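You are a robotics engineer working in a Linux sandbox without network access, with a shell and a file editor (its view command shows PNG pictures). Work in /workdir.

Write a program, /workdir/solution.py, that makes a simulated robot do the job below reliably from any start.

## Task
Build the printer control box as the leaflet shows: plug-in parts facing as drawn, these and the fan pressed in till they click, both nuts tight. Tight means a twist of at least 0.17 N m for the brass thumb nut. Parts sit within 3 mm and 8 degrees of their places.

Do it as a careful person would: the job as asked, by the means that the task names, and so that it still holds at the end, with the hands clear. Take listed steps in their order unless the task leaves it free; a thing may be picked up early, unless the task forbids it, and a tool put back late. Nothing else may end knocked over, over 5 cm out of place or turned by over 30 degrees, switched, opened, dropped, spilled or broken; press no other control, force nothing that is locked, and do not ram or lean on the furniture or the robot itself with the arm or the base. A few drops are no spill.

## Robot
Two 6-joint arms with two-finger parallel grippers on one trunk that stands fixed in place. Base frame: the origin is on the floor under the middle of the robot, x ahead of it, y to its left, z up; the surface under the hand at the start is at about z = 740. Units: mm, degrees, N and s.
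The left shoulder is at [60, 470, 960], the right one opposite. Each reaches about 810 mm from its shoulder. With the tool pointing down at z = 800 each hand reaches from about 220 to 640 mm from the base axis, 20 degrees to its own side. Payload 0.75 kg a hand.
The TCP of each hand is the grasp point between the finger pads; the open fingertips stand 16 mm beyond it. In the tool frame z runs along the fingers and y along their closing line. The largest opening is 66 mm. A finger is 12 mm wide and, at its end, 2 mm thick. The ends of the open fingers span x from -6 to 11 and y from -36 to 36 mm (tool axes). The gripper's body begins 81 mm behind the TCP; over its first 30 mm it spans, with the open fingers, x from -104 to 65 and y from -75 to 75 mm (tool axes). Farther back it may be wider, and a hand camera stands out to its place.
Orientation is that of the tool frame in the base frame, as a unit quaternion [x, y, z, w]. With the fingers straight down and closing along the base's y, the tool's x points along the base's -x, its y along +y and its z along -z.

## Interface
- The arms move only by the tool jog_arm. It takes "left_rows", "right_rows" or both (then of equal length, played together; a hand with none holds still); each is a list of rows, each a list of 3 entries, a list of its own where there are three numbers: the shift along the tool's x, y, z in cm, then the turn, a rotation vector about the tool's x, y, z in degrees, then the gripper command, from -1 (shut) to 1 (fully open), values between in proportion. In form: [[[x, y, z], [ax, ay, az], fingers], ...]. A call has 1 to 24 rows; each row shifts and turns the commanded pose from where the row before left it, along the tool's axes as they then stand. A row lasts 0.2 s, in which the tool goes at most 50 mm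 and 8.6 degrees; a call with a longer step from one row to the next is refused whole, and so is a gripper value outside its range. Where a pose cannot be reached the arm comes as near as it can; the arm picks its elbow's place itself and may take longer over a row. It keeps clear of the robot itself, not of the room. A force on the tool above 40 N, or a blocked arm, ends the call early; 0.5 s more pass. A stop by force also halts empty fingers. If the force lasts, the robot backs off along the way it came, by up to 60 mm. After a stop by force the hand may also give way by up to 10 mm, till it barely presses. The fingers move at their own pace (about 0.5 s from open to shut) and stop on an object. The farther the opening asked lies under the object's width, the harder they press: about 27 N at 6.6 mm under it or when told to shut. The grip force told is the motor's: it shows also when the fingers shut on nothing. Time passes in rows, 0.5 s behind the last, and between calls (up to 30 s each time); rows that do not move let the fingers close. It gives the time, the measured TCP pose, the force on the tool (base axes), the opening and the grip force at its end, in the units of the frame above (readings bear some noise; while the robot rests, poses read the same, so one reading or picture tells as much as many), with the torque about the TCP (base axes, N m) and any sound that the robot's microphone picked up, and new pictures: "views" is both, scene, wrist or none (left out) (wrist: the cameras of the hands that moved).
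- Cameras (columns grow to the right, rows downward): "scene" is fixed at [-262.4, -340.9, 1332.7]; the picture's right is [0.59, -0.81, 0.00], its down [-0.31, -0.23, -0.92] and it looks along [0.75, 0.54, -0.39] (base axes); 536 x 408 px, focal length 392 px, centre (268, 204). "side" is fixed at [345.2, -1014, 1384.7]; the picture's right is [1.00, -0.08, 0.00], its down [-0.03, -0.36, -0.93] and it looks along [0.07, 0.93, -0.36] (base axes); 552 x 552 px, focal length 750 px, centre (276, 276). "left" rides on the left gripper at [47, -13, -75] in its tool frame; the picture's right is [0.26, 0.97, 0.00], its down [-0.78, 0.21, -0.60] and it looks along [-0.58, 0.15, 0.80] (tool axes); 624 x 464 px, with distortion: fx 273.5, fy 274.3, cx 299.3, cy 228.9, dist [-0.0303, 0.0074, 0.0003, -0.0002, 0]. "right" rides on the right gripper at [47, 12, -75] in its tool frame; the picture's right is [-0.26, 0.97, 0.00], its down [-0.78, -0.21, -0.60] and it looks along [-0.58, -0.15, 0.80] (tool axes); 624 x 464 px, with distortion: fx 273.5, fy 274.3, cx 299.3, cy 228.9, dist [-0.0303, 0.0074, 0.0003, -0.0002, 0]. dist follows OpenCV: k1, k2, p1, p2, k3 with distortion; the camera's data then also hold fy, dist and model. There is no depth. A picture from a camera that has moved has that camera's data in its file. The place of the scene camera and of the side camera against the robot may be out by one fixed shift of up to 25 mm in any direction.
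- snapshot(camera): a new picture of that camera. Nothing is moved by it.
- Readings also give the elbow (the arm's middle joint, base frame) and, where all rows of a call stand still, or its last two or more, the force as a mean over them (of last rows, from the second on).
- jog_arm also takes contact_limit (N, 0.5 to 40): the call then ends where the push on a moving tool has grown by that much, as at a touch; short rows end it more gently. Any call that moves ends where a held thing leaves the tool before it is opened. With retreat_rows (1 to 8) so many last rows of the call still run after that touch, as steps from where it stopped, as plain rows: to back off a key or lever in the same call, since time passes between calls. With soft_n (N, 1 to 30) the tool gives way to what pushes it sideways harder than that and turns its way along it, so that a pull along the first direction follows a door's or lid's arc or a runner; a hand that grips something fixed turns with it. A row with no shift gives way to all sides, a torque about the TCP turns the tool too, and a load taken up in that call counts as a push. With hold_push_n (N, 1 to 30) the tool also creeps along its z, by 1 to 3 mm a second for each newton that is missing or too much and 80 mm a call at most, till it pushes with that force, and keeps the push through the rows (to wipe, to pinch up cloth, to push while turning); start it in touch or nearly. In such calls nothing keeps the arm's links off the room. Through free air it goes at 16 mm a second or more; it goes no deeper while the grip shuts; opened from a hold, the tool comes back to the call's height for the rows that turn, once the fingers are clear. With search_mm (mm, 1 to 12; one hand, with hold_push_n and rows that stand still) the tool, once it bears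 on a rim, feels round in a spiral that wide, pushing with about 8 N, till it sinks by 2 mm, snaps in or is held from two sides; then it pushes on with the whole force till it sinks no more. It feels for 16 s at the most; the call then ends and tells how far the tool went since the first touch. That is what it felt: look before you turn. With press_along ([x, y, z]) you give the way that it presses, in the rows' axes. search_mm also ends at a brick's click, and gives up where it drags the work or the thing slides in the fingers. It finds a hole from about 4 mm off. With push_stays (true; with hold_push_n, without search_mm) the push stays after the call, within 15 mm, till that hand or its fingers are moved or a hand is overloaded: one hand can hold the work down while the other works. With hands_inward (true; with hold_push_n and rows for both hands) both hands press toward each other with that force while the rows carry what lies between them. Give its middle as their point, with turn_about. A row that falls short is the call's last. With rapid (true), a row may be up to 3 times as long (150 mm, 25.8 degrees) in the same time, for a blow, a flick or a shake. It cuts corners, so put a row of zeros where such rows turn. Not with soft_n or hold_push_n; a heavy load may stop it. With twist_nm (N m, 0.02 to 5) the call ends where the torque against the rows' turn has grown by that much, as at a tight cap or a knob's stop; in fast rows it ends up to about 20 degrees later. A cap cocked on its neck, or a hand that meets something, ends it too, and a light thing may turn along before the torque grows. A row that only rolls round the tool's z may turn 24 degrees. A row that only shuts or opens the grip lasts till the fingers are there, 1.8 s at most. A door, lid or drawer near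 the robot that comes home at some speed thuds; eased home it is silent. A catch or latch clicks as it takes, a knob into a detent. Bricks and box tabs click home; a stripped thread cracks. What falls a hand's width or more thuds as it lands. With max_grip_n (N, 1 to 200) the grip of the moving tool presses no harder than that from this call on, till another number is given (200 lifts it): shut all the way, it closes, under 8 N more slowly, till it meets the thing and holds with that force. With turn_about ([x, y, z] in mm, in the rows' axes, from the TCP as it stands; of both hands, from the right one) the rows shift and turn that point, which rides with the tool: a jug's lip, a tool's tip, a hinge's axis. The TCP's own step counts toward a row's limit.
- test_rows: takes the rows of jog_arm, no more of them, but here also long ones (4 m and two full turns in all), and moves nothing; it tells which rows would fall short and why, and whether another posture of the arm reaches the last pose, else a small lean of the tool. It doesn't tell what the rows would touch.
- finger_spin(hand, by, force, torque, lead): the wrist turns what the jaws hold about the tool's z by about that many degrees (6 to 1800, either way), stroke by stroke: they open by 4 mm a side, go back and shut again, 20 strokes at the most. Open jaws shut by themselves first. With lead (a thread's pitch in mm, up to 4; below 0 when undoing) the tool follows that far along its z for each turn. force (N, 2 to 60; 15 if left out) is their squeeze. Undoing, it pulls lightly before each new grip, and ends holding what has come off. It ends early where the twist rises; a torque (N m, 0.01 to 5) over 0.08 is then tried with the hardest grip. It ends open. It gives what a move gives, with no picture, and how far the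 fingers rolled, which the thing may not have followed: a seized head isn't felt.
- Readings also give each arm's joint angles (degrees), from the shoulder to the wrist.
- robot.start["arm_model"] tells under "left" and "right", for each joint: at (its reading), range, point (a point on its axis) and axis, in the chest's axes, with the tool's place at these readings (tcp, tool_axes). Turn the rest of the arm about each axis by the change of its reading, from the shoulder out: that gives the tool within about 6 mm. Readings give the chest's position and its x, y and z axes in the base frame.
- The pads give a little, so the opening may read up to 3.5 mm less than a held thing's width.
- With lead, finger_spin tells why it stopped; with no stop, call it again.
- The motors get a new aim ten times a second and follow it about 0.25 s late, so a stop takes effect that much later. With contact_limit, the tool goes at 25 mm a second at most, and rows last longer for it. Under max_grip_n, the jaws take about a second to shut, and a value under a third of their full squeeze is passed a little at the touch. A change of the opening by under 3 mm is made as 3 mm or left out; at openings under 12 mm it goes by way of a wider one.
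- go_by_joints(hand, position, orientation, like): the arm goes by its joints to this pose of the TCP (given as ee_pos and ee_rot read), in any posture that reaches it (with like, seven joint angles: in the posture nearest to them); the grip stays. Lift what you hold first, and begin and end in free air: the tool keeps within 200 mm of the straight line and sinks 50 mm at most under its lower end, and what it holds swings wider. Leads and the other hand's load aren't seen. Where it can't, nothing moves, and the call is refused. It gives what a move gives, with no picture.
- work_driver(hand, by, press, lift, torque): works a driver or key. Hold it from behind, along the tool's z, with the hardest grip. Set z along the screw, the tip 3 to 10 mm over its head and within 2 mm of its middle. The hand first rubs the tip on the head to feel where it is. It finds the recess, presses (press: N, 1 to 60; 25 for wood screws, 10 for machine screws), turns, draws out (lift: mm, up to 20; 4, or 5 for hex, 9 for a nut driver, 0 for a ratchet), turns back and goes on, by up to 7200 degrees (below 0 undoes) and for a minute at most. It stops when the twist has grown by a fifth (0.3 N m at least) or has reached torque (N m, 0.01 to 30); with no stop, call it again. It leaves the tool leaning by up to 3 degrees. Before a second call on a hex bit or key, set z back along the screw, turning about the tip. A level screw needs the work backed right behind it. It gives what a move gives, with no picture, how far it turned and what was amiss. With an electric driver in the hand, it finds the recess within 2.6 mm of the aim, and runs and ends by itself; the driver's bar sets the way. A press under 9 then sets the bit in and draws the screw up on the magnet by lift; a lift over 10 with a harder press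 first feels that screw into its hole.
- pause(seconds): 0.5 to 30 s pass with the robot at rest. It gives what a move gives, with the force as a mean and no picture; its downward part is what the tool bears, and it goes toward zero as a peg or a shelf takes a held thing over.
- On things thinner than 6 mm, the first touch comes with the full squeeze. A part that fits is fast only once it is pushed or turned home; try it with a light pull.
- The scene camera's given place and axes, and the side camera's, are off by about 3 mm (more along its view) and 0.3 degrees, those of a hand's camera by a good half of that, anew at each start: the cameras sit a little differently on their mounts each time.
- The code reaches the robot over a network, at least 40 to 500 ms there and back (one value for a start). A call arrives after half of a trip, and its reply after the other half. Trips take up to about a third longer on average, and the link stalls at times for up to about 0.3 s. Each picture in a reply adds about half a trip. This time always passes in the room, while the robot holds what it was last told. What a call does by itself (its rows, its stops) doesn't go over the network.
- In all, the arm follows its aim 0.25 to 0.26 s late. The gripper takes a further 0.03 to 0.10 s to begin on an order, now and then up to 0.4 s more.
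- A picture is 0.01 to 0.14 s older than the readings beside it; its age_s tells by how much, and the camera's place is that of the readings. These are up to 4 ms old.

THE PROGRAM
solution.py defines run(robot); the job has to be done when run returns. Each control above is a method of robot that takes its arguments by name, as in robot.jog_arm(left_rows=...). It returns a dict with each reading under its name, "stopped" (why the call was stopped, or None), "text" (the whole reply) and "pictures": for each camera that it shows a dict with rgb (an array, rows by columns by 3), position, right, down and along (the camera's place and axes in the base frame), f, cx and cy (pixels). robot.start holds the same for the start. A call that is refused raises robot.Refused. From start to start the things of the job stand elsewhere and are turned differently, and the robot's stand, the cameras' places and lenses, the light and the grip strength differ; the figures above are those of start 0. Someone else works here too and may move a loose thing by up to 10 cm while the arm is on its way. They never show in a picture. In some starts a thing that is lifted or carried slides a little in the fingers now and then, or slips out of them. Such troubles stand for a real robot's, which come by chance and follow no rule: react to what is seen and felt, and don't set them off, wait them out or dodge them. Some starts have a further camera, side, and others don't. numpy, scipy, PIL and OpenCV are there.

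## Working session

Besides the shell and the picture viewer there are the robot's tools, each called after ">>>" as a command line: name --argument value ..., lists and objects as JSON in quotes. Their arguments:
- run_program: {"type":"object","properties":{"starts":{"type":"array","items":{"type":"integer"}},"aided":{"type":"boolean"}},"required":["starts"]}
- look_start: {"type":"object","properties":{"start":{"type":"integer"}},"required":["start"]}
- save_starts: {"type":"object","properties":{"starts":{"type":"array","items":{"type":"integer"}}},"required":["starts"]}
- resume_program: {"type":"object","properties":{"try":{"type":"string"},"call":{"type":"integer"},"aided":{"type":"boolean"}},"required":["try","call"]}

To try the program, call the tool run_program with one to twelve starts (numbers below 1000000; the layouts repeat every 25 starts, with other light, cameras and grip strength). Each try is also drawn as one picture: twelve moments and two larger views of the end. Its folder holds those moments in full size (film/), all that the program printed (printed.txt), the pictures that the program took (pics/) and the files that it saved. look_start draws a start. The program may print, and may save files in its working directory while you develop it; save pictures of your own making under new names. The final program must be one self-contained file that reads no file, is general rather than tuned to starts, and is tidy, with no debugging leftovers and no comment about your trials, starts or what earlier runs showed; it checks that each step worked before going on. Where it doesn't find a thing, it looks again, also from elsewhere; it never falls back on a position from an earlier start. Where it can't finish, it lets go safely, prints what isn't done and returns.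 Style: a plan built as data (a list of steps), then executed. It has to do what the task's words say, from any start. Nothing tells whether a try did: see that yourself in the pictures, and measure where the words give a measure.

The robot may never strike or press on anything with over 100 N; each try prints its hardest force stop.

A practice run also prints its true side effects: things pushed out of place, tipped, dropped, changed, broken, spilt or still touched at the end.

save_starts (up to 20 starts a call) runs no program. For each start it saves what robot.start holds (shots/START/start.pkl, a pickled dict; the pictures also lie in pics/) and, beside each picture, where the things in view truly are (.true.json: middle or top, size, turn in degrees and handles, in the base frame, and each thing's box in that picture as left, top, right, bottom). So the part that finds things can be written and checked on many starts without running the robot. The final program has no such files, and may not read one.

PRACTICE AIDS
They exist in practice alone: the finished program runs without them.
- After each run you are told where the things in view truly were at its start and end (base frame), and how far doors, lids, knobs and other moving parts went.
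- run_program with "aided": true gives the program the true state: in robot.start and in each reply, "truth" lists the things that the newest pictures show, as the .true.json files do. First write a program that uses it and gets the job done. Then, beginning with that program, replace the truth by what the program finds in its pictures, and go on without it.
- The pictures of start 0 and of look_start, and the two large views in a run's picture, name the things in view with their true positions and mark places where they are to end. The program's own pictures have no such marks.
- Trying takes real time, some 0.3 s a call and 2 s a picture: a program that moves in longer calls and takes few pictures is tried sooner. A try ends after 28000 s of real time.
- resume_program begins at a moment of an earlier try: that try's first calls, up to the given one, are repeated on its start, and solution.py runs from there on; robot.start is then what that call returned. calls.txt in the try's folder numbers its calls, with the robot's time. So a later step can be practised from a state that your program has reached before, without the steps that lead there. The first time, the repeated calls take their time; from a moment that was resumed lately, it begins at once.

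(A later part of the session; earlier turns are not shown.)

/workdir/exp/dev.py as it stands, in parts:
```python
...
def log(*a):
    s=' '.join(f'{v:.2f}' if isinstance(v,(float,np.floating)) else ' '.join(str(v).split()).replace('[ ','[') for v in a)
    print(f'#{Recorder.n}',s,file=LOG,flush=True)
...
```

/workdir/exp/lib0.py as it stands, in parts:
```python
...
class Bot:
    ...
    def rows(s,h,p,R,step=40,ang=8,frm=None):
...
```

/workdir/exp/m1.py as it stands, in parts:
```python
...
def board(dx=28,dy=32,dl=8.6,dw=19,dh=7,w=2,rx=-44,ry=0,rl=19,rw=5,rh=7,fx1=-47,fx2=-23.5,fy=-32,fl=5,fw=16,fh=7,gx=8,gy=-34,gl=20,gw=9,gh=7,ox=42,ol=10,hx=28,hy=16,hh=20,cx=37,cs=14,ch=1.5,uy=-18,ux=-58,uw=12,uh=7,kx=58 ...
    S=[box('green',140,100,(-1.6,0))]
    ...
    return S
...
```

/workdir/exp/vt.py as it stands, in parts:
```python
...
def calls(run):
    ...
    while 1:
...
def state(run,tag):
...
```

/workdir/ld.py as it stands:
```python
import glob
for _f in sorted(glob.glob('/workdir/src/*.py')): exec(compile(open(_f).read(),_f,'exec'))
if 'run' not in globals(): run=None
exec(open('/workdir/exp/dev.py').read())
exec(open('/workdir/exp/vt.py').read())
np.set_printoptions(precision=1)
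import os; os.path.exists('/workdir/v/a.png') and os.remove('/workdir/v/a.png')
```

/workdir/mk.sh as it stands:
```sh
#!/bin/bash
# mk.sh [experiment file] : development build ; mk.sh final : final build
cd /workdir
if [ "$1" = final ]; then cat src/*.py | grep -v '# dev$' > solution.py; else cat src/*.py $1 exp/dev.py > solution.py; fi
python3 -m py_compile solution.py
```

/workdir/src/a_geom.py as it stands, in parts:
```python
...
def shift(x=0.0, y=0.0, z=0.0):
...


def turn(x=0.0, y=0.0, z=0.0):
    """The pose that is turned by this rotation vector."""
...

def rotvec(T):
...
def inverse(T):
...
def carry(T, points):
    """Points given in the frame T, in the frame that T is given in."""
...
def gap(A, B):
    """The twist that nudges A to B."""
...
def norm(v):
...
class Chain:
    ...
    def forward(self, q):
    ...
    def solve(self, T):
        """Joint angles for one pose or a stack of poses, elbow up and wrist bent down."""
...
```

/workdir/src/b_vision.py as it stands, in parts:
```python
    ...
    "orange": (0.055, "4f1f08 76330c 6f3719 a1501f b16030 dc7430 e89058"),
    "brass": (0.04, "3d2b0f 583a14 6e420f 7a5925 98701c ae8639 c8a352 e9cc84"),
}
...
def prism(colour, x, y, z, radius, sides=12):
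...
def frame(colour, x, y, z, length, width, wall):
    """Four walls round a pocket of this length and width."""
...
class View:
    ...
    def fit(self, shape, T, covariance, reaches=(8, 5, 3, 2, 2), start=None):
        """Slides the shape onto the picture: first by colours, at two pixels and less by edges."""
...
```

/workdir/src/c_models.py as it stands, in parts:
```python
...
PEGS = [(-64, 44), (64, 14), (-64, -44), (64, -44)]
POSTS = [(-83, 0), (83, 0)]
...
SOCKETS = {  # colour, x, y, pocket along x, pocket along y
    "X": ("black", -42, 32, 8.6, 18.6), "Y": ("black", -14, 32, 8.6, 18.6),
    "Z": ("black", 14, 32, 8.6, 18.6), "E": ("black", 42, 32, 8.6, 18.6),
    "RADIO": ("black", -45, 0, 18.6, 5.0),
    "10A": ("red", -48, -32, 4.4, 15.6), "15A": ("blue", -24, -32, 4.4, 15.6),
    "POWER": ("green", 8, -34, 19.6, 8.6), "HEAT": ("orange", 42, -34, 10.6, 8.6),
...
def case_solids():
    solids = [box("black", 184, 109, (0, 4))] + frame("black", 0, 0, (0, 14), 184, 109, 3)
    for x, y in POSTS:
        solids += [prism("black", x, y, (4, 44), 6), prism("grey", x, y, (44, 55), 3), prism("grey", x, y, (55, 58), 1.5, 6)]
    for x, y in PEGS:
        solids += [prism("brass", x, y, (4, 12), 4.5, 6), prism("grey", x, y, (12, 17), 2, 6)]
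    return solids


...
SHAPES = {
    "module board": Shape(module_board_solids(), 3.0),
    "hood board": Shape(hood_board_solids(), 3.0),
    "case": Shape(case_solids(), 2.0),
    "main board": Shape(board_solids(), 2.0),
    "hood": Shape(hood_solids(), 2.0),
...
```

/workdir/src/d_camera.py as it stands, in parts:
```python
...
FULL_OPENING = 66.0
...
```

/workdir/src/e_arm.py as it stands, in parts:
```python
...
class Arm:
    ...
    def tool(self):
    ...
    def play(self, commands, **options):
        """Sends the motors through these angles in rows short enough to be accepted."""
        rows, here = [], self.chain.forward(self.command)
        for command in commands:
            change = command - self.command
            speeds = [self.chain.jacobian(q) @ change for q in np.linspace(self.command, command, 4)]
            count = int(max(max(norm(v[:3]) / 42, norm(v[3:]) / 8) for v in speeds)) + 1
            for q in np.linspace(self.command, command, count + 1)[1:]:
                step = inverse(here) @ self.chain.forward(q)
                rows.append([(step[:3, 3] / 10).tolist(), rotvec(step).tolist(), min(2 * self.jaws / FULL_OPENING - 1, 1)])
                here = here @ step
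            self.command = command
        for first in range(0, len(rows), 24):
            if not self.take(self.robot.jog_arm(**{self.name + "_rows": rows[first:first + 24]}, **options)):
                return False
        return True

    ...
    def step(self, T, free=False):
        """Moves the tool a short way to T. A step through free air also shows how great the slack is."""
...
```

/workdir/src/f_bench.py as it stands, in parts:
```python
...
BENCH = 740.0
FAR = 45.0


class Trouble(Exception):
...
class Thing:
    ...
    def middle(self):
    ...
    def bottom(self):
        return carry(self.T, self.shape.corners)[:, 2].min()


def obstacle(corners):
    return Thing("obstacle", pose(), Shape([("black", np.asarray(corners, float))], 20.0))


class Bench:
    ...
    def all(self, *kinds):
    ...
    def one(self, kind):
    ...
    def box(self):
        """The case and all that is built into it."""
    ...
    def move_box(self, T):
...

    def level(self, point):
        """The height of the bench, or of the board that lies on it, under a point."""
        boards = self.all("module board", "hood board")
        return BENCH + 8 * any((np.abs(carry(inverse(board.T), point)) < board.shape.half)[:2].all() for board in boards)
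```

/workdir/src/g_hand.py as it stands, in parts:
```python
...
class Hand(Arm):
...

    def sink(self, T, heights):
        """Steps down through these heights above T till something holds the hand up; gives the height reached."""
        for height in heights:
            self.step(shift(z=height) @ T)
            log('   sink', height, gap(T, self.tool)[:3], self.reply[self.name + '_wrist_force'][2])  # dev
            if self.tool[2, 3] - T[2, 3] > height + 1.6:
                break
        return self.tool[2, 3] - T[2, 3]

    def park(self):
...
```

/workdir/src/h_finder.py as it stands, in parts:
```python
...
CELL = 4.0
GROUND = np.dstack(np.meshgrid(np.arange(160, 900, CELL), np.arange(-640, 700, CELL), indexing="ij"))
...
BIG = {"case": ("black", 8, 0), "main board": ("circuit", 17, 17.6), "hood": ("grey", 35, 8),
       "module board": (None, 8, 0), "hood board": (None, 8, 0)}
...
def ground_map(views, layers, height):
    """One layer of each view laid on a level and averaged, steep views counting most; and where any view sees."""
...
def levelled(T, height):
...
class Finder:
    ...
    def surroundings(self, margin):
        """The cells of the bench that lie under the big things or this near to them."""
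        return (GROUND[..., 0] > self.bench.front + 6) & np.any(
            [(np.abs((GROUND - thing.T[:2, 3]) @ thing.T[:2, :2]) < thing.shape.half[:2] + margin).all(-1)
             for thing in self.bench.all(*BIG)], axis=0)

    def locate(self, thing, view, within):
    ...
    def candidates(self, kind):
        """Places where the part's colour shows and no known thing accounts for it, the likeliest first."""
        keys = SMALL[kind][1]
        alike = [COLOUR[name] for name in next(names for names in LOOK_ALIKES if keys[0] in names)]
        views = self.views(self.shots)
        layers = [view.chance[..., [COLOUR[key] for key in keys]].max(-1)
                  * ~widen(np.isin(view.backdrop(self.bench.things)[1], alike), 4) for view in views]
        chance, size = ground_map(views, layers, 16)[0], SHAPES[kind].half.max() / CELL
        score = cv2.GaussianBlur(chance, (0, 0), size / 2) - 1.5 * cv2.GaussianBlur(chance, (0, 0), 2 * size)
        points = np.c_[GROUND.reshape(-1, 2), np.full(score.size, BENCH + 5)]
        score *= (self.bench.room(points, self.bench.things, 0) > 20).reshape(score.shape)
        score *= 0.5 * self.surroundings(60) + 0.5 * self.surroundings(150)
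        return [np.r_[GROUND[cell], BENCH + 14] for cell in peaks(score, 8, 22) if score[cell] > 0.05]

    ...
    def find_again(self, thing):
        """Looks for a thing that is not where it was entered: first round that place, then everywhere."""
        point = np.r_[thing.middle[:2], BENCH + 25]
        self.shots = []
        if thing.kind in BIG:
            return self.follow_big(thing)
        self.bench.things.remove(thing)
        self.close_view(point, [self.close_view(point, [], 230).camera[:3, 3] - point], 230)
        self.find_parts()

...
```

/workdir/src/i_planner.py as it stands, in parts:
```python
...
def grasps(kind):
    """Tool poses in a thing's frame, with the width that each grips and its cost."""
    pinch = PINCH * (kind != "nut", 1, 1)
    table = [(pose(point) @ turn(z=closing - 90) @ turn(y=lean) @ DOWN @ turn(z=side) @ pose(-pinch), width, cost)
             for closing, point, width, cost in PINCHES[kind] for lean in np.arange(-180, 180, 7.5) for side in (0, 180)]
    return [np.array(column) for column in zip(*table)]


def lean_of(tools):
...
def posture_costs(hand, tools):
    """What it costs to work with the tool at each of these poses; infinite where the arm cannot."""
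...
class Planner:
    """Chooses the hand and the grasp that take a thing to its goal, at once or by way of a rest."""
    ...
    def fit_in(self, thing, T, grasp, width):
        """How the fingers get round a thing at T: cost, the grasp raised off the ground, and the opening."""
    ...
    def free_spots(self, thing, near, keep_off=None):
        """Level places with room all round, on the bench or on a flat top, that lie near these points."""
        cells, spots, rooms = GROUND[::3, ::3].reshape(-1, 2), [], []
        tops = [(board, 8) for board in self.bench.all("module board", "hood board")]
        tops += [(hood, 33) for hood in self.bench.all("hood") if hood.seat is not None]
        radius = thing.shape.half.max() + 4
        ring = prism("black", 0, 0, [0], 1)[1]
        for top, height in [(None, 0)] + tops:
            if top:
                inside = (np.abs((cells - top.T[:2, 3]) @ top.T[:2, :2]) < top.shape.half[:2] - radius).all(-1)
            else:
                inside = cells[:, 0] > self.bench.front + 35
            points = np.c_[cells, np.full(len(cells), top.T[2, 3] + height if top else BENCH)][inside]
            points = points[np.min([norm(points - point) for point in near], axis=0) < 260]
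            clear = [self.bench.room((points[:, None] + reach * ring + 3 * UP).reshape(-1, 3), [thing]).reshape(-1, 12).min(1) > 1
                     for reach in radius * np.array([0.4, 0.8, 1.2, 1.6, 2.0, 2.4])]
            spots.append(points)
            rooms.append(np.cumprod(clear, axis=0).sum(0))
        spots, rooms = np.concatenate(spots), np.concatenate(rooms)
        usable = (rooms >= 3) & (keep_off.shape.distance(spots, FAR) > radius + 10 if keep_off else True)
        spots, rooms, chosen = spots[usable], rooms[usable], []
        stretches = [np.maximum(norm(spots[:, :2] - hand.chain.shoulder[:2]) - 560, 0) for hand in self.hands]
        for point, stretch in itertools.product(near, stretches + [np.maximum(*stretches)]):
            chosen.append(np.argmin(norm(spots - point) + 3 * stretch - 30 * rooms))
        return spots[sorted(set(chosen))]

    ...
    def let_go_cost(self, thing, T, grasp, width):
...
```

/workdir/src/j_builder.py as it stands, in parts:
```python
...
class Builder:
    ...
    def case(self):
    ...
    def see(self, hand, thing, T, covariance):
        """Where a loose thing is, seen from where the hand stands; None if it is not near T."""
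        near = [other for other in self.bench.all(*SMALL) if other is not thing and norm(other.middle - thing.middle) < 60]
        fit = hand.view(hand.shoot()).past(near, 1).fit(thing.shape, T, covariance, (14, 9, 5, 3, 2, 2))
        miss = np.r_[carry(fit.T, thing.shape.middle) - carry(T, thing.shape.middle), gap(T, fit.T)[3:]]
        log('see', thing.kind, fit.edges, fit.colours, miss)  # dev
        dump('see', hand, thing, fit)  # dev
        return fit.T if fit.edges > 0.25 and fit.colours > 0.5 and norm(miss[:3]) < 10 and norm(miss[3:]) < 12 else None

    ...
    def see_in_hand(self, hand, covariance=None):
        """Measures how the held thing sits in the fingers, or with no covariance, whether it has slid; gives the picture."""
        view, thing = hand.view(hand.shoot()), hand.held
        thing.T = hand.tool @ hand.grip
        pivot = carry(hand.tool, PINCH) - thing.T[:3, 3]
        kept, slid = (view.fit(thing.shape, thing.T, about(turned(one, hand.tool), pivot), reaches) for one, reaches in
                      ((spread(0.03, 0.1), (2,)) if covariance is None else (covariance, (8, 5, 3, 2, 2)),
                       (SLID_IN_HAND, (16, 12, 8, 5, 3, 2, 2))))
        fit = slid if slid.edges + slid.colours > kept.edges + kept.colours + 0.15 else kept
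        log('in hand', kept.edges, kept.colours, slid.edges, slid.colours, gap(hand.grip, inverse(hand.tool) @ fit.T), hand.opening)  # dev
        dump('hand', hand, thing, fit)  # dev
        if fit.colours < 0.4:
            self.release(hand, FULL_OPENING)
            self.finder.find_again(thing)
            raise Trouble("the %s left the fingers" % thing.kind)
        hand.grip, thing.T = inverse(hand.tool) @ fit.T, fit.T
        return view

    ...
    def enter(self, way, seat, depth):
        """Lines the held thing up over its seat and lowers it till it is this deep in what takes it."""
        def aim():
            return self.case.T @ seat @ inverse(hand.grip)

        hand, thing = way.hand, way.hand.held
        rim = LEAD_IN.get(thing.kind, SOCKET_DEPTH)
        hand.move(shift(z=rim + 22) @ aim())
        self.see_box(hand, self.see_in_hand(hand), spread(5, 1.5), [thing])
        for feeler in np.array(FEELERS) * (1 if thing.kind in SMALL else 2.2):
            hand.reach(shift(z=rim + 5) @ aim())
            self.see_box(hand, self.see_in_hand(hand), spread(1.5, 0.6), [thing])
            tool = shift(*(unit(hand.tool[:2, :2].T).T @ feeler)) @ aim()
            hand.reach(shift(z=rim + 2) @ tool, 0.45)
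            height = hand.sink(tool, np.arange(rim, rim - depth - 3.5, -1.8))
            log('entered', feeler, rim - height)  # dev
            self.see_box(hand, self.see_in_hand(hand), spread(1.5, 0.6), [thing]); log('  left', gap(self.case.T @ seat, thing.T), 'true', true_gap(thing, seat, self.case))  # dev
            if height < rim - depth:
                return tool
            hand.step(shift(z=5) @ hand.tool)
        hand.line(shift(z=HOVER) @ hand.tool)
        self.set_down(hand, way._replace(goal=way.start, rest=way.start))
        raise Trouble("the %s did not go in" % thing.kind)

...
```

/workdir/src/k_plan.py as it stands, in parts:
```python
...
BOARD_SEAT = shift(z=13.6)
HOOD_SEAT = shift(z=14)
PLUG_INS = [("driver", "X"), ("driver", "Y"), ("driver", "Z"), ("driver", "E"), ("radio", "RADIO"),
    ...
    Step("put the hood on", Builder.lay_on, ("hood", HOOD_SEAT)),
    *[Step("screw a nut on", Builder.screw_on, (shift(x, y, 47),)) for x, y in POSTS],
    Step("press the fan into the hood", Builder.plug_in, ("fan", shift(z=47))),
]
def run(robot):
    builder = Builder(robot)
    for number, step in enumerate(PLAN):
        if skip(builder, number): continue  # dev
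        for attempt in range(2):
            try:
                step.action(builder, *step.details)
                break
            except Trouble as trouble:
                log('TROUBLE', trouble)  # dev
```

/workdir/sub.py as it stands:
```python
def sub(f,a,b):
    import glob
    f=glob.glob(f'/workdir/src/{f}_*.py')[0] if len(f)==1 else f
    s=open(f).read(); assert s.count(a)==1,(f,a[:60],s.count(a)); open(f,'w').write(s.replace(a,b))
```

```bash
cd /workdir
python3 - <<'E'
exec(open('/workdir/sub.py').read())
sub('e','''                step = inverse(here) @ self.chain.forward(q)
                rows.append([(step[:3, 3] / 10).tolist(), rotvec(step).tolist(), min(2 * self.jaws / FULL_OPENING - 1, 1)])
                here = here @ step
''','''                step, here = inverse(here) @ self.chain.forward(q), self.chain.forward(q)
                rows.append([(step[:3, 3] / 10).tolist(), rotvec(step).tolist(), min(2 * self.jaws / FULL_OPENING - 1, 1)])
''')
sub('c','''    solids = [box("black", 184, 109, (0, 4))] + frame("black", 0, 0, (0, 14), 184, 109, 3)
    for x, y in POSTS:
        solids += [prism("black", x, y, (4, 44), 6), prism("grey", x, y, (44, 55), 3), prism("grey", x, y, (55, 58), 1.5, 6)]
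    for x, y in PEGS:
        solids += [prism("brass", x, y, (4, 12), 4.5, 6), prism("grey", x, y, (12, 17), 2, 6)]
''','''    solids = [box("black", 184, 109, (0, 6))] + frame("black", 0, 0, (0, 16), 184, 109, 3)
    for x, y in POSTS:
        solids += [prism("black", x, y, (6, 46), 6), prism("grey", x, y, (46, 58), 3)]
    for x, y in PEGS:
        solids += [prism("brass", x, y, (6, 12), 4.5, 6), prism("grey", x, y, (12, 19), 2, 6)]
''')
sub('k','HOOD_SEAT = shift(z=14)','HOOD_SEAT = shift(z=16)\nHOOD_TOP = HOOD_SEAT @ shift(z=33)')
sub('k','(shift(x, y, 47),)','(HOOD_TOP @ shift(x, y),)')
sub('k','("fan", shift(z=47))','("fan", HOOD_TOP)')
sub('g','''        for height in heights:
            self.step(shift(z=height) @ T)
            log('   sink', height, gap(T, self.tool)[:3], self.reply[self.name + '_wrist_force'][2])  # dev
            if self.tool[2, 3] - T[2, 3] > height + 1.6:
                break
''','''        for height in heights:
            before = self.tool[2, 3]
            self.step(shift(z=height) @ T)
            log('   sink', height, gap(T, self.tool)[:3], self.reply[self.name + '_wrist_force'][2])  # dev
            if self.tool[2, 3] - T[2, 3] > height + strain and before - self.tool[2, 3] < 0.6:
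                break
''')
sub('g','''    def sink(self, T, heights):
        """Steps down through these heights above T till something holds the hand up; gives the height reached."""''','''    def sink(self, T, heights, strain=1.8):
        """Steps down through these heights above T till the hand is held up by this much; gives the height reached."""''')
sub('b','ae8639 c8a352 e9cc84"','ae8639 c8a352 e9cc84 fbe6a0 fff6c0"')
sub('f','''    def level(self, point):
        """The height of the bench, or of the board that lies on it, under a point."""
        boards = self.all("module board", "hood board")
        return BENCH + 8 * any((np.abs(carry(inverse(board.T), point)) < board.shape.half)[:2].all() for board in boards)
''','''    def level(self, points):
        """The height of the uppermost flat top at each point."""
        levels = np.full(np.shape(points)[:-1], BENCH)
        for thing in self.all(*FLAT_TOPS):
            levels = np.maximum(levels, thing.covers(points) * (thing.T[2, 3] + FLAT_TOPS[thing.kind]))
        return levels
''')
sub('f','''FAR = 45.0
''','''FAR = 45.0
FLAT_TOPS = {"module board": 8, "hood board": 8, "case": 6, "main board": 0, "hood": 33}
''')
sub('f','''        return carry(self.T, self.shape.corners)[:, 2].min()
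''','''        return carry(self.T, self.shape.corners)[:, 2].min()

    def covers(self, points, margin=0):
        """Whether these points lie over or under the thing, which stands upright, or this near to it."""
        return (np.abs((points[..., :2] - self.T[:2, 3]) @ self.T[:2, :2]) < self.shape.half[:2] + margin).all(-1)
''')
sub('h','''        return (GROUND[..., 0] > self.bench.front + 6) & np.any(
            [(np.abs((GROUND - thing.T[:2, 3]) @ thing.T[:2, :2]) < thing.shape.half[:2] + margin).all(-1)
             for thing in self.bench.all(*BIG)], axis=0)
''','''        covered = np.any([thing.covers(GROUND, margin) for thing in self.bench.all(*BIG)], axis=0)
        return covered & (GROUND[..., 0] > self.bench.front + 6)
''')
sub('h','''        chance, size = ground_map(views, layers, 16)[0], SHAPES[kind].half.max() / CELL
''','''        heights = np.maximum(self.bench.level(GROUND) - BENCH, 6) + 7
        chance, size = ground_map(views, layers, heights)[0], SHAPES[kind].half.max() / CELL
''')
sub('h','np.r_[GROUND[cell], BENCH + 14] for cell','np.r_[GROUND[cell], BENCH + heights[cell]] for cell')
sub('h','point = np.r_[thing.middle[:2], BENCH + 25]','point = np.r_[thing.middle[:2], self.bench.level(thing.middle) + 15]')
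sub('i','np.arange(-180, 180, 7.5)','range(-180, 180, 5)')
sub('i','''            if top:
                inside = (np.abs((cells - top.T[:2, 3]) @ top.T[:2, :2]) < top.shape.half[:2] - radius).all(-1)
            else:
                inside = cells[:, 0] > self.bench.front + 35
''','''            inside = top.covers(cells, -radius) if top else cells[:, 0] > self.bench.front + 35
''')
sub('j','''        return fit.T if fit.edges > 0.25 and fit.colours > 0.5 and norm(miss[:3]) < 10 and norm(miss[3:]) < 12 else None''',
'''        shown = fit.edges > 0.25 and fit.edges + 2 * fit.colours > 1.2
        return fit.T if shown and norm(miss[:3]) < 10 and norm(miss[3:]) < 12 else None''')
sub('j','''        if fit.colours < 0.4:''','''        if fit.colours < 0.4 and fit.edges < 0.6:''')
sub('j','''            height = hand.sink(tool, np.arange(rim, rim - depth - 3.5, -1.8))''','''            height = hand.sink(tool, np.arange(rim, rim - depth - 4.5, -1.5), 4)''')
sub('k','''            except Trouble as trouble:
                log('TROUBLE', trouble)  # dev''','''            except Trouble as trouble:
                log('TROUBLE', trouble)  # dev
        else:
            if number < 4: return  # dev''')
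E
cat exp/m12.py; ./mk.sh
```

```text
exec(open('/workdir/ld.py').read())
LOG=sys.stdout
f=state(sys.argv[1],'end'); b=f.bench; P=Planner(b,f.hands)
for t in b.all(*SMALL): t.T=shift(z=-b.room(carry(t.T,t.shape.points),[t]).min())@t.T
case=b.one('case'); case.T=shift(b.front+62,float(sys.argv[2]),740)@turn(z=-90)
BOARD=shift(z=13.6)
D=iter(b.all('driver')); N=iter(b.all('nut'))
steps=[(b.one('main board'),BOARD)]+[(next(D) if len(k)==1 else b.one({'RADIO':'radio','10A':'red fuse','15A':'blue fuse','POWER':'green plug','HEAT':'orange plug'}[k]),BOARD@shift(*v[1:3])) for k,v in SOCKETS.items()]+[(b.one('hood'),shift(z=14))]+[(next(N),shift(x,0,52)) for x in(-83,83)]+[(b.one('fan'),shift(z=47))]
for t,seat in steps:
    goals=[case.T@seat@turn(z=a) for a in range(0,360,{**SYMMETRY,'hood':180}.get(t.kind,360))]
    t0=time.time()
    try: P.way(t,goals)
    except Trouble as e: print(e)
    if time.time()-t0>3: print(round(time.time()-t0))
    t.T=goals[0]; t.seat=seat
```

```bash
cd /workdir && echo "{'from':('010_start5','end',2),'skip':[5,6,7,10,12],'cap':900}" > cfg.txt && ./mk.sh && python3 -c "import ast;ast.parse(open('solution.py').read())"
```

```text
(no output)
```

>>> resume_program --try "010_start5" --call 192 --aided true

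```text
start 5: the program ran to its end; ended at 1203 s after 575 calls; force stops 2, the hardest at 44 N; side effects: none; picture: runs/015_start5/film.png
truly, at the start (base frame, mm): main board middle [598.0, 312.0, 767.0], turned -84.0 degrees; case hood middle [564.0, -195.0, 769.0], turned -90.0 degrees; motor driver middle [413.0, 317.0, 749.0], turned -121.0 degrees; motor driver middle [558.0, 418.0, 756.0], turned -44.0 degrees; motor driver middle [422.0, 177.0, 748.0], turned -89.0 degrees; motor driver middle [430.0, 419.0, 756.0], turned 37.0 degrees; red blade fuse middle [502.0, 411.0, 751.0], turned -62.0 degrees; blue blade fuse middle [449.0, 292.0, 751.0], turned 15.0 degrees; green terminal plug middle [432.0, -94.0, 754.0], turned 147.0 degrees; orange terminal plug middle [475.0, -71.0, 754.0], turned 91.0 degrees; radio module middle [467.0, 213.0, 762.0], turned -90.0 degrees; case fan middle [422.0, -155.0, 756.0], turned -97.0 degrees; brass thumb nut middle [421.0, -237.0, 751.0], turned -81.0 degrees; brass thumb nut middle [462.0, -299.0, 755.0], turned -90.0 degrees; module board middle [528.0, 315.0, 748.0], turned -90.0 degrees; control case middle [558.0, 60.0, 769.0], turned -90.0 degrees
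truly, at the end (base frame, mm): main board middle [397.0, 64.0, 763.0], turned -89.0 degrees; case hood middle [397.0, 62.0, 778.0], turned -89.0 degrees; motor driver middle [413.0, 317.0, 749.0], turned -121.0 degrees; motor driver middle [558.0, 418.0, 756.0], turned -44.0 degrees; motor driver middle [430.0, 419.0, 756.0], turned 37.0 degrees; green terminal plug middle [363.0, 56.0, 765.0], turned -90.0 degrees; orange terminal plug middle [475.0, -71.0, 754.0], turned 91.0 degrees; case fan middle [397.0, 62.0, 799.0], turned -179.0 degrees; brass thumb nut middle [397.0, -20.0, 802.0], turned 32.0 degrees; brass thumb nut middle [395.0, 146.0, 801.0], turned 42.0 degrees; control case middle [396.0, 63.0, 769.0], turned -89.0 degrees; hood board middle [528.0, -195.0, 747.0], turned -90.0 degrees; module board middle [528.0, 315.0, 748.0], turned -90.0 degrees; control box leaflet middle [822.0, -45.0, 873.0], turned -80.0 degrees
```

```bash
cd /workdir && grep -v "sink\|reach\|in hand\| box \| see \|  left " runs/015_start5/log.txt | cut -c1-330
```

```text
#1 way case 0 1.23 [('left', 3, 9, 9, [394, 58, 740], 0)] 6
#11 grip 3 2.70
#20 == STEP 3 lay the main board on its pins
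#20 way main board 0 0.00 [('left', 14, 0, 0, [399, 62, 753], 0)] 2
#31 grip 14 13.10
#52 entered [0. 0.] 7.20
#54 left [-0.5 0.7 2.1 -0.3 0.3 0. ] true [0. 0. 2.2] yaw0 tilt0 case[396, 64]-89
#64 confirm 0.57 0.92 [0.5 0.8 0.9 -0.2 0.2 -0. ] true [1. 0. 0.2] yaw0 tilt0 case[396, 64]-89
#64 == STEP 4 plug the driver into socket X
#64 way driver 63 2.76 [('left', 21, 23, 39, [388, 200, 740], 0), ('left', 21, 0, 0, [431, 104, 753], 0)] 26
#78 grip 21 19.70
#99 way driver 0 0.05 [('left', 21, 5, 4, [431, 104, 753], 0)] 10
#112 grip 21 19.70
#131 entered [0. 0.] 0.29
#133 left [0.9 -0.8 3.9 -2.8 0. -0.5] true [0.7 0.4 5.9] yaw-1 tilt3 case[397, 63]-89
#146 entered [1.2 0. ] 5.48
#148 left [0.9 -0.4 0.6 -0.1 -0. -0.3] true [0.7 0.4 1.9] yaw0 tilt0 case[396, 64]-89
#149 !! ['heard: snap']
#149 pressed 10 [0.6 -0.2 -0.7 -0.2 -0.2 -0.1] [2.7, -3.7, 19.5] False
#150 pressed 20 [0.7 -0.1 -0.8 -0.2 -0.4 -0.1] [1.1, -0.7, 30.8] False
#151 !! STOPPED stopped in row 4 (left hand): the force on the tool passed its limit at 44 N (the readings are from after the stop); the commanded pose is now the measured one
#151 !! ['stopped in row 4 (left hand): the force on the tool passed its limit at 44 N (the readings are from after the stop); the commanded pose is now the measured one']
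#151 pressed 30 [0.1 -0.2 -1.4 -0.3 -0.4 -0.1] [-3.5, 3.2, 1.1] False
#159 confirm 0.91 0.93 [0.8 0.1 -0.4 0.7 -2.5 0.3] true [0.7 0.4 0.9] yaw-1 tilt0 case[396, 64]-89
#159 == STEP 8 plug the radio into socket RADIO
#159 way radio 3 0.01 [('left', 21, 3, 0, [398, 108, 753], 0)] 2
#169 grip 21.00 19.90
#189 entered [0. 0.] 0.27
#191 left [-0.1 -0. 5.4 -0.2 -0.5 -0.1] true [-0.6 0. 5.4] yaw0 tilt2 case[397, 64]-89
#204 entered [1.2 0. ] 5.68
#206 left [5.9 -0.8 6.6 1.4 -6. 0.3] true [1.4 0. 6.4] yaw0 tilt6 case[397, 63]-89
#207 pressed 10 [0.1 -0.2 -2.8 -0.3 0. 0.1] [5.6, -4.8, 13.7] False
#208 !! ['heard: snap']
#208 pressed 20 [-0.4 0.5 -5.4 -0.3 -0. 0.1] [6.1, -4.8, 28.3] False
#209 pressed 30 [-0.6 1.1 -8.8 -0.6 -0.4 0. ] [5.9, -7.2, 30.6] False
#217 confirm 0.53 0.97 [1.7 0.3 -1.1 1.8 -1.2 -0.8] true [0.4 -1. 1.4] yaw0 tilt4 case[397, 64]-89
#217 == STEP 9 plug the red fuse into socket 10A
#217 TROUBLE no hand can get a grip on the red fuse
#217 TROUBLE no hand can get a grip on the red fuse
#217 == STEP 11 plug the green plug into socket POWER
#217 way green plug 90 7.74 [('right', 21, 4, 4, [397, -93, 746], 90), ('left', 21, 49, 40, [496, 116, 740], 0), ('left', 12, 0, 0, [366, 54, 753], 0)] 118
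#233 grip 21 19.70
#255 way green plug 88 4.23 [('right', 21, 43, 45, [388, -88, 740], 0), ('right', 12, 14, 14, [366, 54, 753], 0)] 16
#268 grip 21 19.70
#291 way green plug 0 0.48 [('right', 12, 15, 14, [366, 54, 753], 0)] 2
#303 grip 12 10.90
#322 entered [0. 0.] 2.44
#324 left [-0.2 0.1 3.6 0.2 0.2 0. ] true [-0.1 0.6 6.9] yaw0 tilt3 case[397, 65]-89
#325 pressed 10 [0. 0.4 2. 0.3 0.1 -0.1] [2.5, 3.2, 13.4] False
#326 pressed 20 [-0.6 -0.6 0.7 0.1 0.4 -0. ] [7.0, 10.6, 19.1] False
#327 !! ['heard: snap']
#327 pressed 30 [-1.6 -1.2 -1.7 0. 0.5 -0.1] [12.1, 18.8, 25.0] False
#335 confirm 0.74 0.88 [1.5 2. 0.1 3.7 -4. -0.6] true [0.9 -0.4 0.9] yaw-1 tilt3 case[395, 64]-89
#335 == STEP 13 put the hood on
#335 way hood 0 0.84 [('right', 46, 20, 19, [398, 62, 756], 0)] 2
#352 grip 46.60 46.10
#379 entered [0. 0.] 14.03
#381 left [0.2 0. -0.3 -0. -0. 0. ] true [0. 0. 1.] yaw0 tilt1 case[396, 64]-89
#391 confirm 0.85 0.97 [1.3 0.4 -0.6 -0.1 -0.6 0.1] true [1. 0. 1.] yaw0 tilt0 case[396, 64]-89
#391 == STEP 14 screw a nut on
#391 way nut 0 2.26 [('right', 23, 0, 0, [364, -16, 789], 0), ('left', 23, 0, 0, [397, 145, 789], 0)] 3
#402 grip 23.60 22.30
#423 way nut 0 0.05 [('left', 23, 0, 0, [397, 145, 789], 0)] 2
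#433 grip 23.60 22.30
#451 entered [0. 0.] 4.35
#453 left [0.1 0.6 6.6 0.2 0. 0.2] true [-0.6 0. 6. ] yaw-118 tilt0 case[397, 65]-89
#454 !! ['fingers rolled: 353.0', 'strokes: 6']
#454 spun [0.3 -2. 13.4 0.8 1.6 -59.1] None 65.60
#456 true [0.4 0. 5. ] yaw-116 tilt0 case[398, 64]-89
#457 !! STOPPED the grip shut on nothing
#457 !! ['fingers rolled: 111.0', 'strokes: 2', 'stopped: the grip shut on nothing']
#457 spun [3. -3. 17. 0.4 0.5 10.7] the grip shut on nothing 0.00
#459 true [-0.6 0. 5. ] yaw132 tilt0 case[397, 64]-89
#460 !! STOPPED the jaws are shut, and hold nothing
#460 !! ['fingers rolled: 0.0', 'strokes: 0', 'stopped: the jaws are shut, and hold nothing']
#460 spun [3. -2.9 16.9 0.4 0.5 10.7] the jaws are shut, and hold nothing 0.00
#462 true [-0.6 0. 5. ] yaw132 tilt0 case[397, 64]-89
#463 !! STOPPED the jaws are shut, and hold nothing
#463 !! ['fingers rolled: 0.0', 'strokes: 0', 'stopped: the jaws are shut, and hold nothing']
#463 spun [2.9 -2.8 16.9 0.4 0.5 10.7] the jaws are shut, and hold nothing 0.00
#465 true [-0.6 0. 5. ] yaw132 tilt0 case[397, 64]-89
#473 confirm 0.70 0.80 [-0.2 -0. 3.9 -0.5 0.7 -1.1] true [-0.6 0. 5. ] yaw132 tilt0 case[397, 64]-89
#473 == STEP 15 screw a nut on
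#473 way nut 48 2.15 [('right', 23, 48, 0, [401, -19, 789], 0)] 18
#488 grip 23.60 22.30
#507 entered [0. 0.] 4.78
#509 left [-1.1 -0.4 6.7 0.1 -0.2 -0.7] true [0.6 -0. 6. ] yaw-179 tilt0 case[397, 65]-89
#510 !! STOPPED the grip shut on nothing
#510 !! ['fingers rolled: 61.0', 'strokes: 2', 'stopped: the grip shut on nothing']
#510 spun [1.5 2.4 16.1 -0.2 0.4 -8. ] the grip shut on nothing 0.00
#512 true [-0.4 -0. 6. ] yaw120 tilt0 case[397, 64]-89
#513 !! STOPPED the jaws are shut, and hold nothing
#513 !! ['fingers rolled: 0.0', 'strokes: 0', 'stopped: the jaws are shut, and hold nothing']
#513 spun [1.4 2.4 16.1 -0.2 0.4 -8. ] the jaws are shut, and hold nothing 0.00
#515 true [-0.4 -0. 6. ] yaw120 tilt0 case[397, 64]-89
#516 !! STOPPED the jaws are shut, and hold nothing
#516 !! ['fingers rolled: 0.0', 'strokes: 0', 'stopped: the jaws are shut, and hold nothing']
#516 spun [1.4 2.3 16.1 -0.2 0.4 -8. ] the jaws are shut, and hold nothing 0.00
#518 true [-1.4 -0. 6. ] yaw120 tilt0 case[397, 64]-89
#519 !! STOPPED the jaws are shut, and hold nothing
#519 !! ['fingers rolled: 0.0', 'strokes: 0', 'stopped: the jaws are shut, and hold nothing']
#519 spun [1.4 2.3 16.1 -0.2 0.4 -8. ] the jaws are shut, and hold nothing 0.00
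#521 true [-1.4 -0. 6. ] yaw120 tilt0 case[397, 64]-89
#529 confirm 0.66 0.83 [0.3 -1.2 3.6 -0.4 -3. -1.9] true [-1.4 -0. 6. ] yaw120 tilt0 case[397, 64]-89
#529 == STEP 16 press the fan into the hood
#529 way fan 18 0.65 [('right', 40, 3, 19, [399, 62, 789], 0)] 2
#541 grip 40 38.80
#562 entered [0. 0.] 6.17
#564 left [-0.3 0.3 2.8 -0.1 0.1 -0.1] true [-1. -1. 2.] yaw0 tilt0 case[397, 64]-89
#565 pressed 10 [-0.4 -1. 1.8 0.1 0.4 0. ] [3.0, 5.3, 14.2] False
#566 pressed 20 [-0.7 -1.8 1.4 0.2 0.7 -0.1] [6.4, 9.0, 20.2] False
#567 !! STOPPED stopped in row 3 (right hand): the force on the tool passed its limit at 40 N (the readings are from after the stop); the commanded pose is now the measured one
#567 !! ['heard: snap', 'stopped in row 3 (right hand): the force on the tool passed its limit at 40 N (the readings are from after the stop); the commanded pose is now the measured one']
#567 pressed 30 [-0.6 -1.6 0.8 0.4 0.7 -0.1] [-4.1, -6.1, -1.1] False
#575 confirm 0.59 0.99 [0.5 0.5 1.5 0.8 -0.3 -0. ] true [1. -1. -0.] yaw0 tilt0 case[396, 63]-89
#575 real 763.02 cpu 22.95
```

View /workdir/runs/015_start5/film.png

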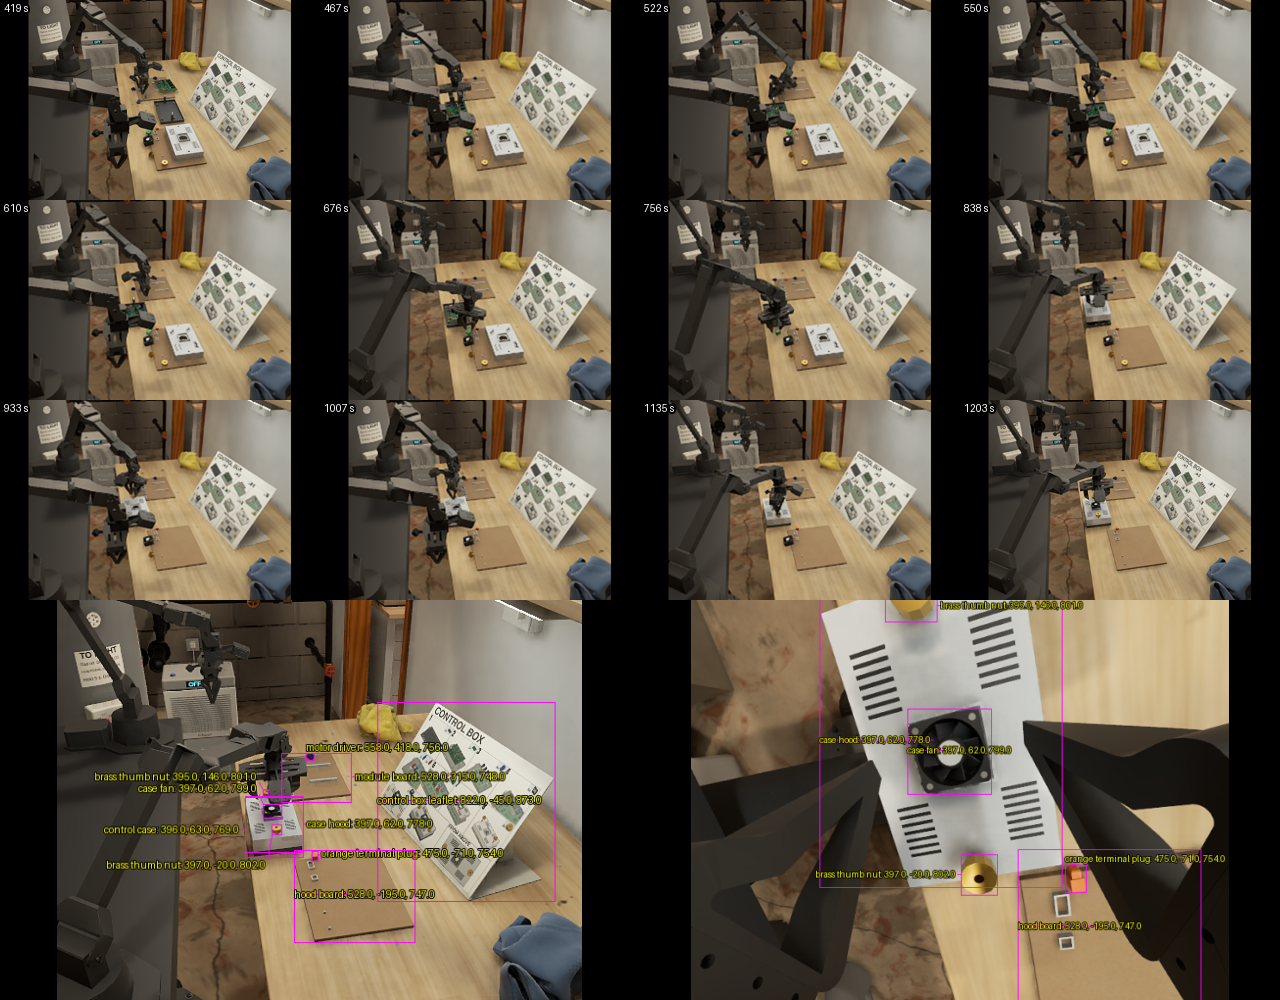

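```bash
cd /workdir
sed -n '/#44[0-9] /p;/#45[0-4] /p' runs/015_start5/log.txt | cut -c1-150; python3 - <<'E'
exec(open('/workdir/ld.py').read())
C=calls('015_start5')
print(type(C),len(C))
for n in (451,453,454,455,457,508,510):
    c=C[n]; r=c[2]; h='left' if n<470 else 'right'
    if h+'_ee_pos' in r: print(n,c[0],r['time'],r[h+'_ee_pos'],r[h+'_joint angles'],r[h+'_wrist_force'],r[h+'_ft_torque'],r[h+'_opening'],np.round(c[3][h][0],2))
print(C[454][2]['text'])
E
```

```text
#441 in hand 0.98 0.82 0.99 0.82 [0. -0. 0. 0. -0. 0.] 22.30
#441 box hood 0.96 0.96 [1.6 1.1 -2. 0.2 -0.2 0.3]
#442 reach 1 [-0.3 -0.1 0.5]
#444 in hand 0.99 0.81 0.99 0.81 [0. -0. 0. 0. -0. 0.] 22.30
#444 box hood 0.96 0.96 [0.2 0.2 -0.1 0. -0.1 -0. ]
#447 reach 3 [-0.1 -0.2 0.2]
#448 sink 11.00 [0.1 0.2 11.1] 2.40
#449 sink 9.50 [-0.3 -0.1 8.9] 0.30
#450 sink 8.00 [0.1 -0.4 8.7] 3.70
#451 sink 6.50 [0.2 0.6 6.7] 6.20
#451 entered [0. 0.] 4.35
#453 in hand 0.99 0.76 1.00 0.76 [0. 0. 0. 0. -0. -0.] 22.30
#453 box hood 0.96 0.96 [0.2 0. 0.1 -0.1 -0. 0. ]
#453 left [0.1 0.6 6.6 0.2 0. 0.2] true [-0.6 0. 6. ] yaw-118 tilt0 case[397, 65]-89
#454 !! ['fingers rolled: 353.0', 'strokes: 6']
#454 spun [0.3 -2. 13.4 0.8 1.6 -59.1] None 65.60
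<class 'list'> 576
451 go_by_joints 933.5 [397.3, 151.5, 813.0] [44.1, 33.7, 0.0, 89.4, -2.1, 57.8, -88.4] [-1.1, 0.1, 6.2] [0.14, 0.32, 0.01] 22.3 [ 44.1  33.5  89.3  -2.1  57.5 -88.3]
454 finger_spin 1007.3 [397.5, 148.9, 819.8] [44.2, 33.8, 0.0, 87.7, -1.8, 60.4, -147.7] [-3.4, 3.2, -0.1] [-0.18, -0.13, 0.06] 65.6 [ 44.1  33.5  89.3  -2.1  57.5 -88.3]
455 pause 1008.5 [397.6, 148.8, 819.9] [44.2, 33.8, 0.0, 87.6, -1.8, 60.4, -147.7] [-2.9, 3.9, -0.3] [-0.15, -0.11, 0.02] 65.6 [ 44.1  33.5  89.3  -2.1  57.5 -88.3]
457 finger_spin 1036.7 [400.2, 147.9, 823.4] [44.1, 33.8, 0.0, 87.0, -1.8, 60.9, -78.1] [-0.2, -0.2, 1.3] [-0.11, -0.17, -0.02] 0.0 [ 44.1  33.5  89.3  -2.1  57.5 -88.3]
508 pause 1100.0 [397.3, -18.9, 817.2] [52.6, 52.6, 0.0, 52.4, 1.7, 75.2, 66.6] [2.7, 2.4, 5.7] [-0.1, -0.06, 0.0] 22.3 [52.6 52.1 52.4  1.9 75.3 66.6]
510 finger_spin 1135.5 [398.2, -16.8, 827.0] [52.6, 53.1, 0.0, 49.5, 2.0, 78.2, 74.6] [5.7, 7.1, 1.8] [-0.11, 0.17, 0.03] 0.0 [52.6 52.1 52.4  1.9 75.3 66.6]
time: 1007.3
left_ee_pos: [397.5, 148.9, 819.8]
left_ee_rot: [0.994, -0.111, -0.005, -0.021]
left_wrist_force: [-3.4, 3.2, -0.1]
left_mean force: [-3.25, 3.42, -0.6]
left_ft_torque: [-0.18, -0.13, 0.06]
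left_opening: 65.6
left_finger_force: 0.1
left_joint angles: [44.2, 33.8, 0.0, 87.7, -1.8, 60.4, -147.7]
left_elbow: [214.8, 318.9, 1176.1]
right_ee_pos: [285.9, -445.2, 964.4]
right_ee_rot: [0.005, 1.0, 0.008, 0.009]
right_wrist_force: [0.6, 0.7, -0.4]
right_mean force: [0.36, 0.14, -0.25]
right_ft_torque: [0.02, 0.05, -0.01]
right_opening: 35.2
right_finger_force: 0.0
right_joint angles: [5.5, -22.7, 0.0, 131.3, 0.9, 70.4, 5.8]
right_elbow: [-1.2, -476.1, 1260.0]
chest position: [-0.1, -0.1, 959.9]
chest axes: [[1.0, 0.0, 0.0], [0.0, 1.0, 0.0], [0.0, 0.0, 1.0]]
stops so far: 1, the hardest at 44 N
fingers rolled: 353.0
strokes: 6
```

```bash
cd /workdir && sed -n '/#17[3-9] /p;/#1[89][0-9] /p;/#20[0-6] /p' runs/015_start5/log.txt | cut -c1-110; grep -n "" runs/015_start5/calls.txt | sed -n '1,3p;583,586p' | cut -c1-120; cat > exp/m13.py <<'E'
exec(open('/workdir/ld.py').read())
LOG=sys.stdout
f=state(sys.argv[1],sys.argv[2]); b=f.bench; P=Planner(b,f.hands)
t=b.one('red fuse'); print(t.middle,t.bottom,t.T[2,:3],b.level(t.middle))
seat=BOARD_SEAT@shift(*SOCKETS['10A'][1:3]); case=levelled(b.one('case').T,BENCH); b.move_box(case)
tools,widths,costs=grasps(t.kind); h=f.hands[0]
for yaw in (0,180):
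    G=case@seat@turn(z=yaw)
    a=posture_costs(h,t.T@tools); c=posture_costs(h,G@tools)
    for k in np.flatnonzero((lean_of(t.T@tools)<55)&(lean_of(G@tools)<55)):
        print(yaw,k,widths[k],int(lean_of(t.T@tools[k])),int(lean_of(G@tools[k])),round(a[k],1),round(c[k],1),h.chain.solve(t.T@tools[k]).astype(int),h.chain.solve(G@tools[k]).astype(int),P.fit_in(t,t.T,tools[k],widths[k])[0],P.let_go_cost(t,G,tools[k],widths[k]))
E
export OMP_NUM_THREADS=1 OPENBLAS_NUM_THREADS=1; python3 exp/m13.py 015_start5 9
```

```text
#174 in hand 0.82 0.84 0.81 0.84 [-1.6 0.4 -0.4 -0.8 -4.3 -0.2] 19.90
#177 in hand 0.42 0.98 0.52 0.96 [0. 0. 0. -0. 0. -0.] 19.90
#177 box main board 0.70 0.90 [0.7 0. -1.4 0.5 0. -0. ]
#179 reach 2 [0.4 0.5 1.2]
#181 in hand 0.37 0.99 0.55 0.95 [0. 0. -0. -0. 0. -0.] 19.90
#181 box main board 0.64 0.90 [-0.7 0.3 0. -0. 0.1 0. ]
#185 reach 4 [0.1 0. 0.3]
#186 sink 6.00 [0.6 -0.7 7.6] 4.20
#187 sink 4.50 [1.1 -1. 6.8] 5.30
#188 sink 3.00 [1.4 -1.1 5.8] 8.30
#189 sink 1.50 [1.3 -1.1 5.7] 8.60
#189 entered [0. 0.] 0.27
#191 in hand 0.46 1.00 0.62 0.92 [0. -0. -0. 0. 0. -0.] 19.90
#191 box main board 0.62 0.90 [1.6 -1.2 0.1 -0.1 0.1 0.1]
#191 left [-0.1 -0. 5.4 -0.2 -0.5 -0.1] true [-0.6 0. 5.4] yaw0 tilt2 case[397, 64]-89
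#193 reach 1 [0.3 -0.1 0. ]
#195 in hand 0.43 1.00 0.52 0.98 [0. 0. -0. 0. 0. -0.] 19.90
#195 box main board 0.56 0.93 [-0.6 0.1 4.1 2.7 4.3 0.2]
#199 reach 4 [-0.4 0. -0.1]
#200 sink 6.00 [-0.5 0.1 5.5] 2.30
#201 sink 4.50 [-0.5 0.3 3.7] 1.80
#202 sink 3.00 [0.5 -0.1 2.7] 2.50
#203 sink 1.50 [-0.2 0. 1. ] 13.60
#204 sink 0.00 [0. -0.3 0.3] 3.90
#204 entered [1.2 0. ] 5.68
#206 in hand 0.22 0.97 0.65 0.95 [5.4 0.4 -1.4 -1. 9.1 -0.2] 19.90
#206 box main board 0.54 0.89 [0.8 -0.3 -3.2 -2.4 -3. -0.5]
#206 left [5.9 -0.8 6.6 1.4 -6. 0.3] true [1.4 0. 6.4] yaw0 tilt6 case[397, 63]-89
1:1 0.9 s go_by_joints
2:2 1.9 s go_by_joints
3:3 5.2 s jog_arm
583:583 864.2 s snapshot
584:584 868.5 s jog_arm
585:585 869.7 s pause
586:586 869.9 s snapshot
[505.2 408.6 747.1] 744.5575637209984 [-1.  0.  0.] 748.0
0 52 19 39 50 0.8 1.2 [ -9  37 110  66  41  51] [  33   35  116   96   39 -141] inf inf
0 53 19 39 50 0.8 1.2 [  -8   36  110   66   41 -127] [ 32  36 116  97  40  36] inf inf
0 54 19 44 45 1.0 1.0 [-11  38 111  73  44  43] [  34   33  114   88   35 -132] inf inf
0 55 19 44 45 1.0 1.0 [ -10   38  111   72   44 -134] [ 34  34 115  89  35  45] inf inf
0 56 19 49 40 inf 0.8 [-13  40 111  78  48  37] [  36   32  113   78   31 -121] inf inf
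0 57 19 49 40 1.2 0.8 [ -12   39  111   77   48 -141] [ 35  33 113  79  31  56] inf inf
0 58 19 54 35 inf 0.6 [-15  43 111  82  53  32] [  38   31  111   65   29 -107] inf inf
0 59 19 54 35 1.4 0.6 [ -14   42  111   82   53 -146] [ 37  32 112  67  29  69] inf inf
180 52 19 39 50 0.8 inf [ -9  37 110  66  41  51] [ 59  83  11 -28 127 141] inf 0
180 53 19 39 50 0.8 inf [  -8   36  110   66   41 -127] [ 59  84  11 -28 126 -38] inf inf
180 54 19 44 45 1.0 inf [-11  38 111  73  44  43] [ 58  71  33 -23 113 147] inf 0
180 55 19 44 45 1.0 inf [ -10   38  111   72   44 -134] [ 58  75  27 -23 116 -33] inf inf
180 56 19 49 40 inf inf [-13  40 111  78  48  37] [ 57  65  43 -20 105 149] inf 0
180 57 19 49 40 1.2 inf [ -12   39  111   77   48 -141] [ 58  67  39 -20 107 -31] inf 0
180 58 19 54 35 inf 1.3 [-15  43 111  82  53  32] [ 57  60  51 -17  98 150] inf 0
180 59 19 54 35 1.4 1.6 [ -14   42  111   82   53 -146] [ 57  62  48 -17  99 -30] inf 0
```

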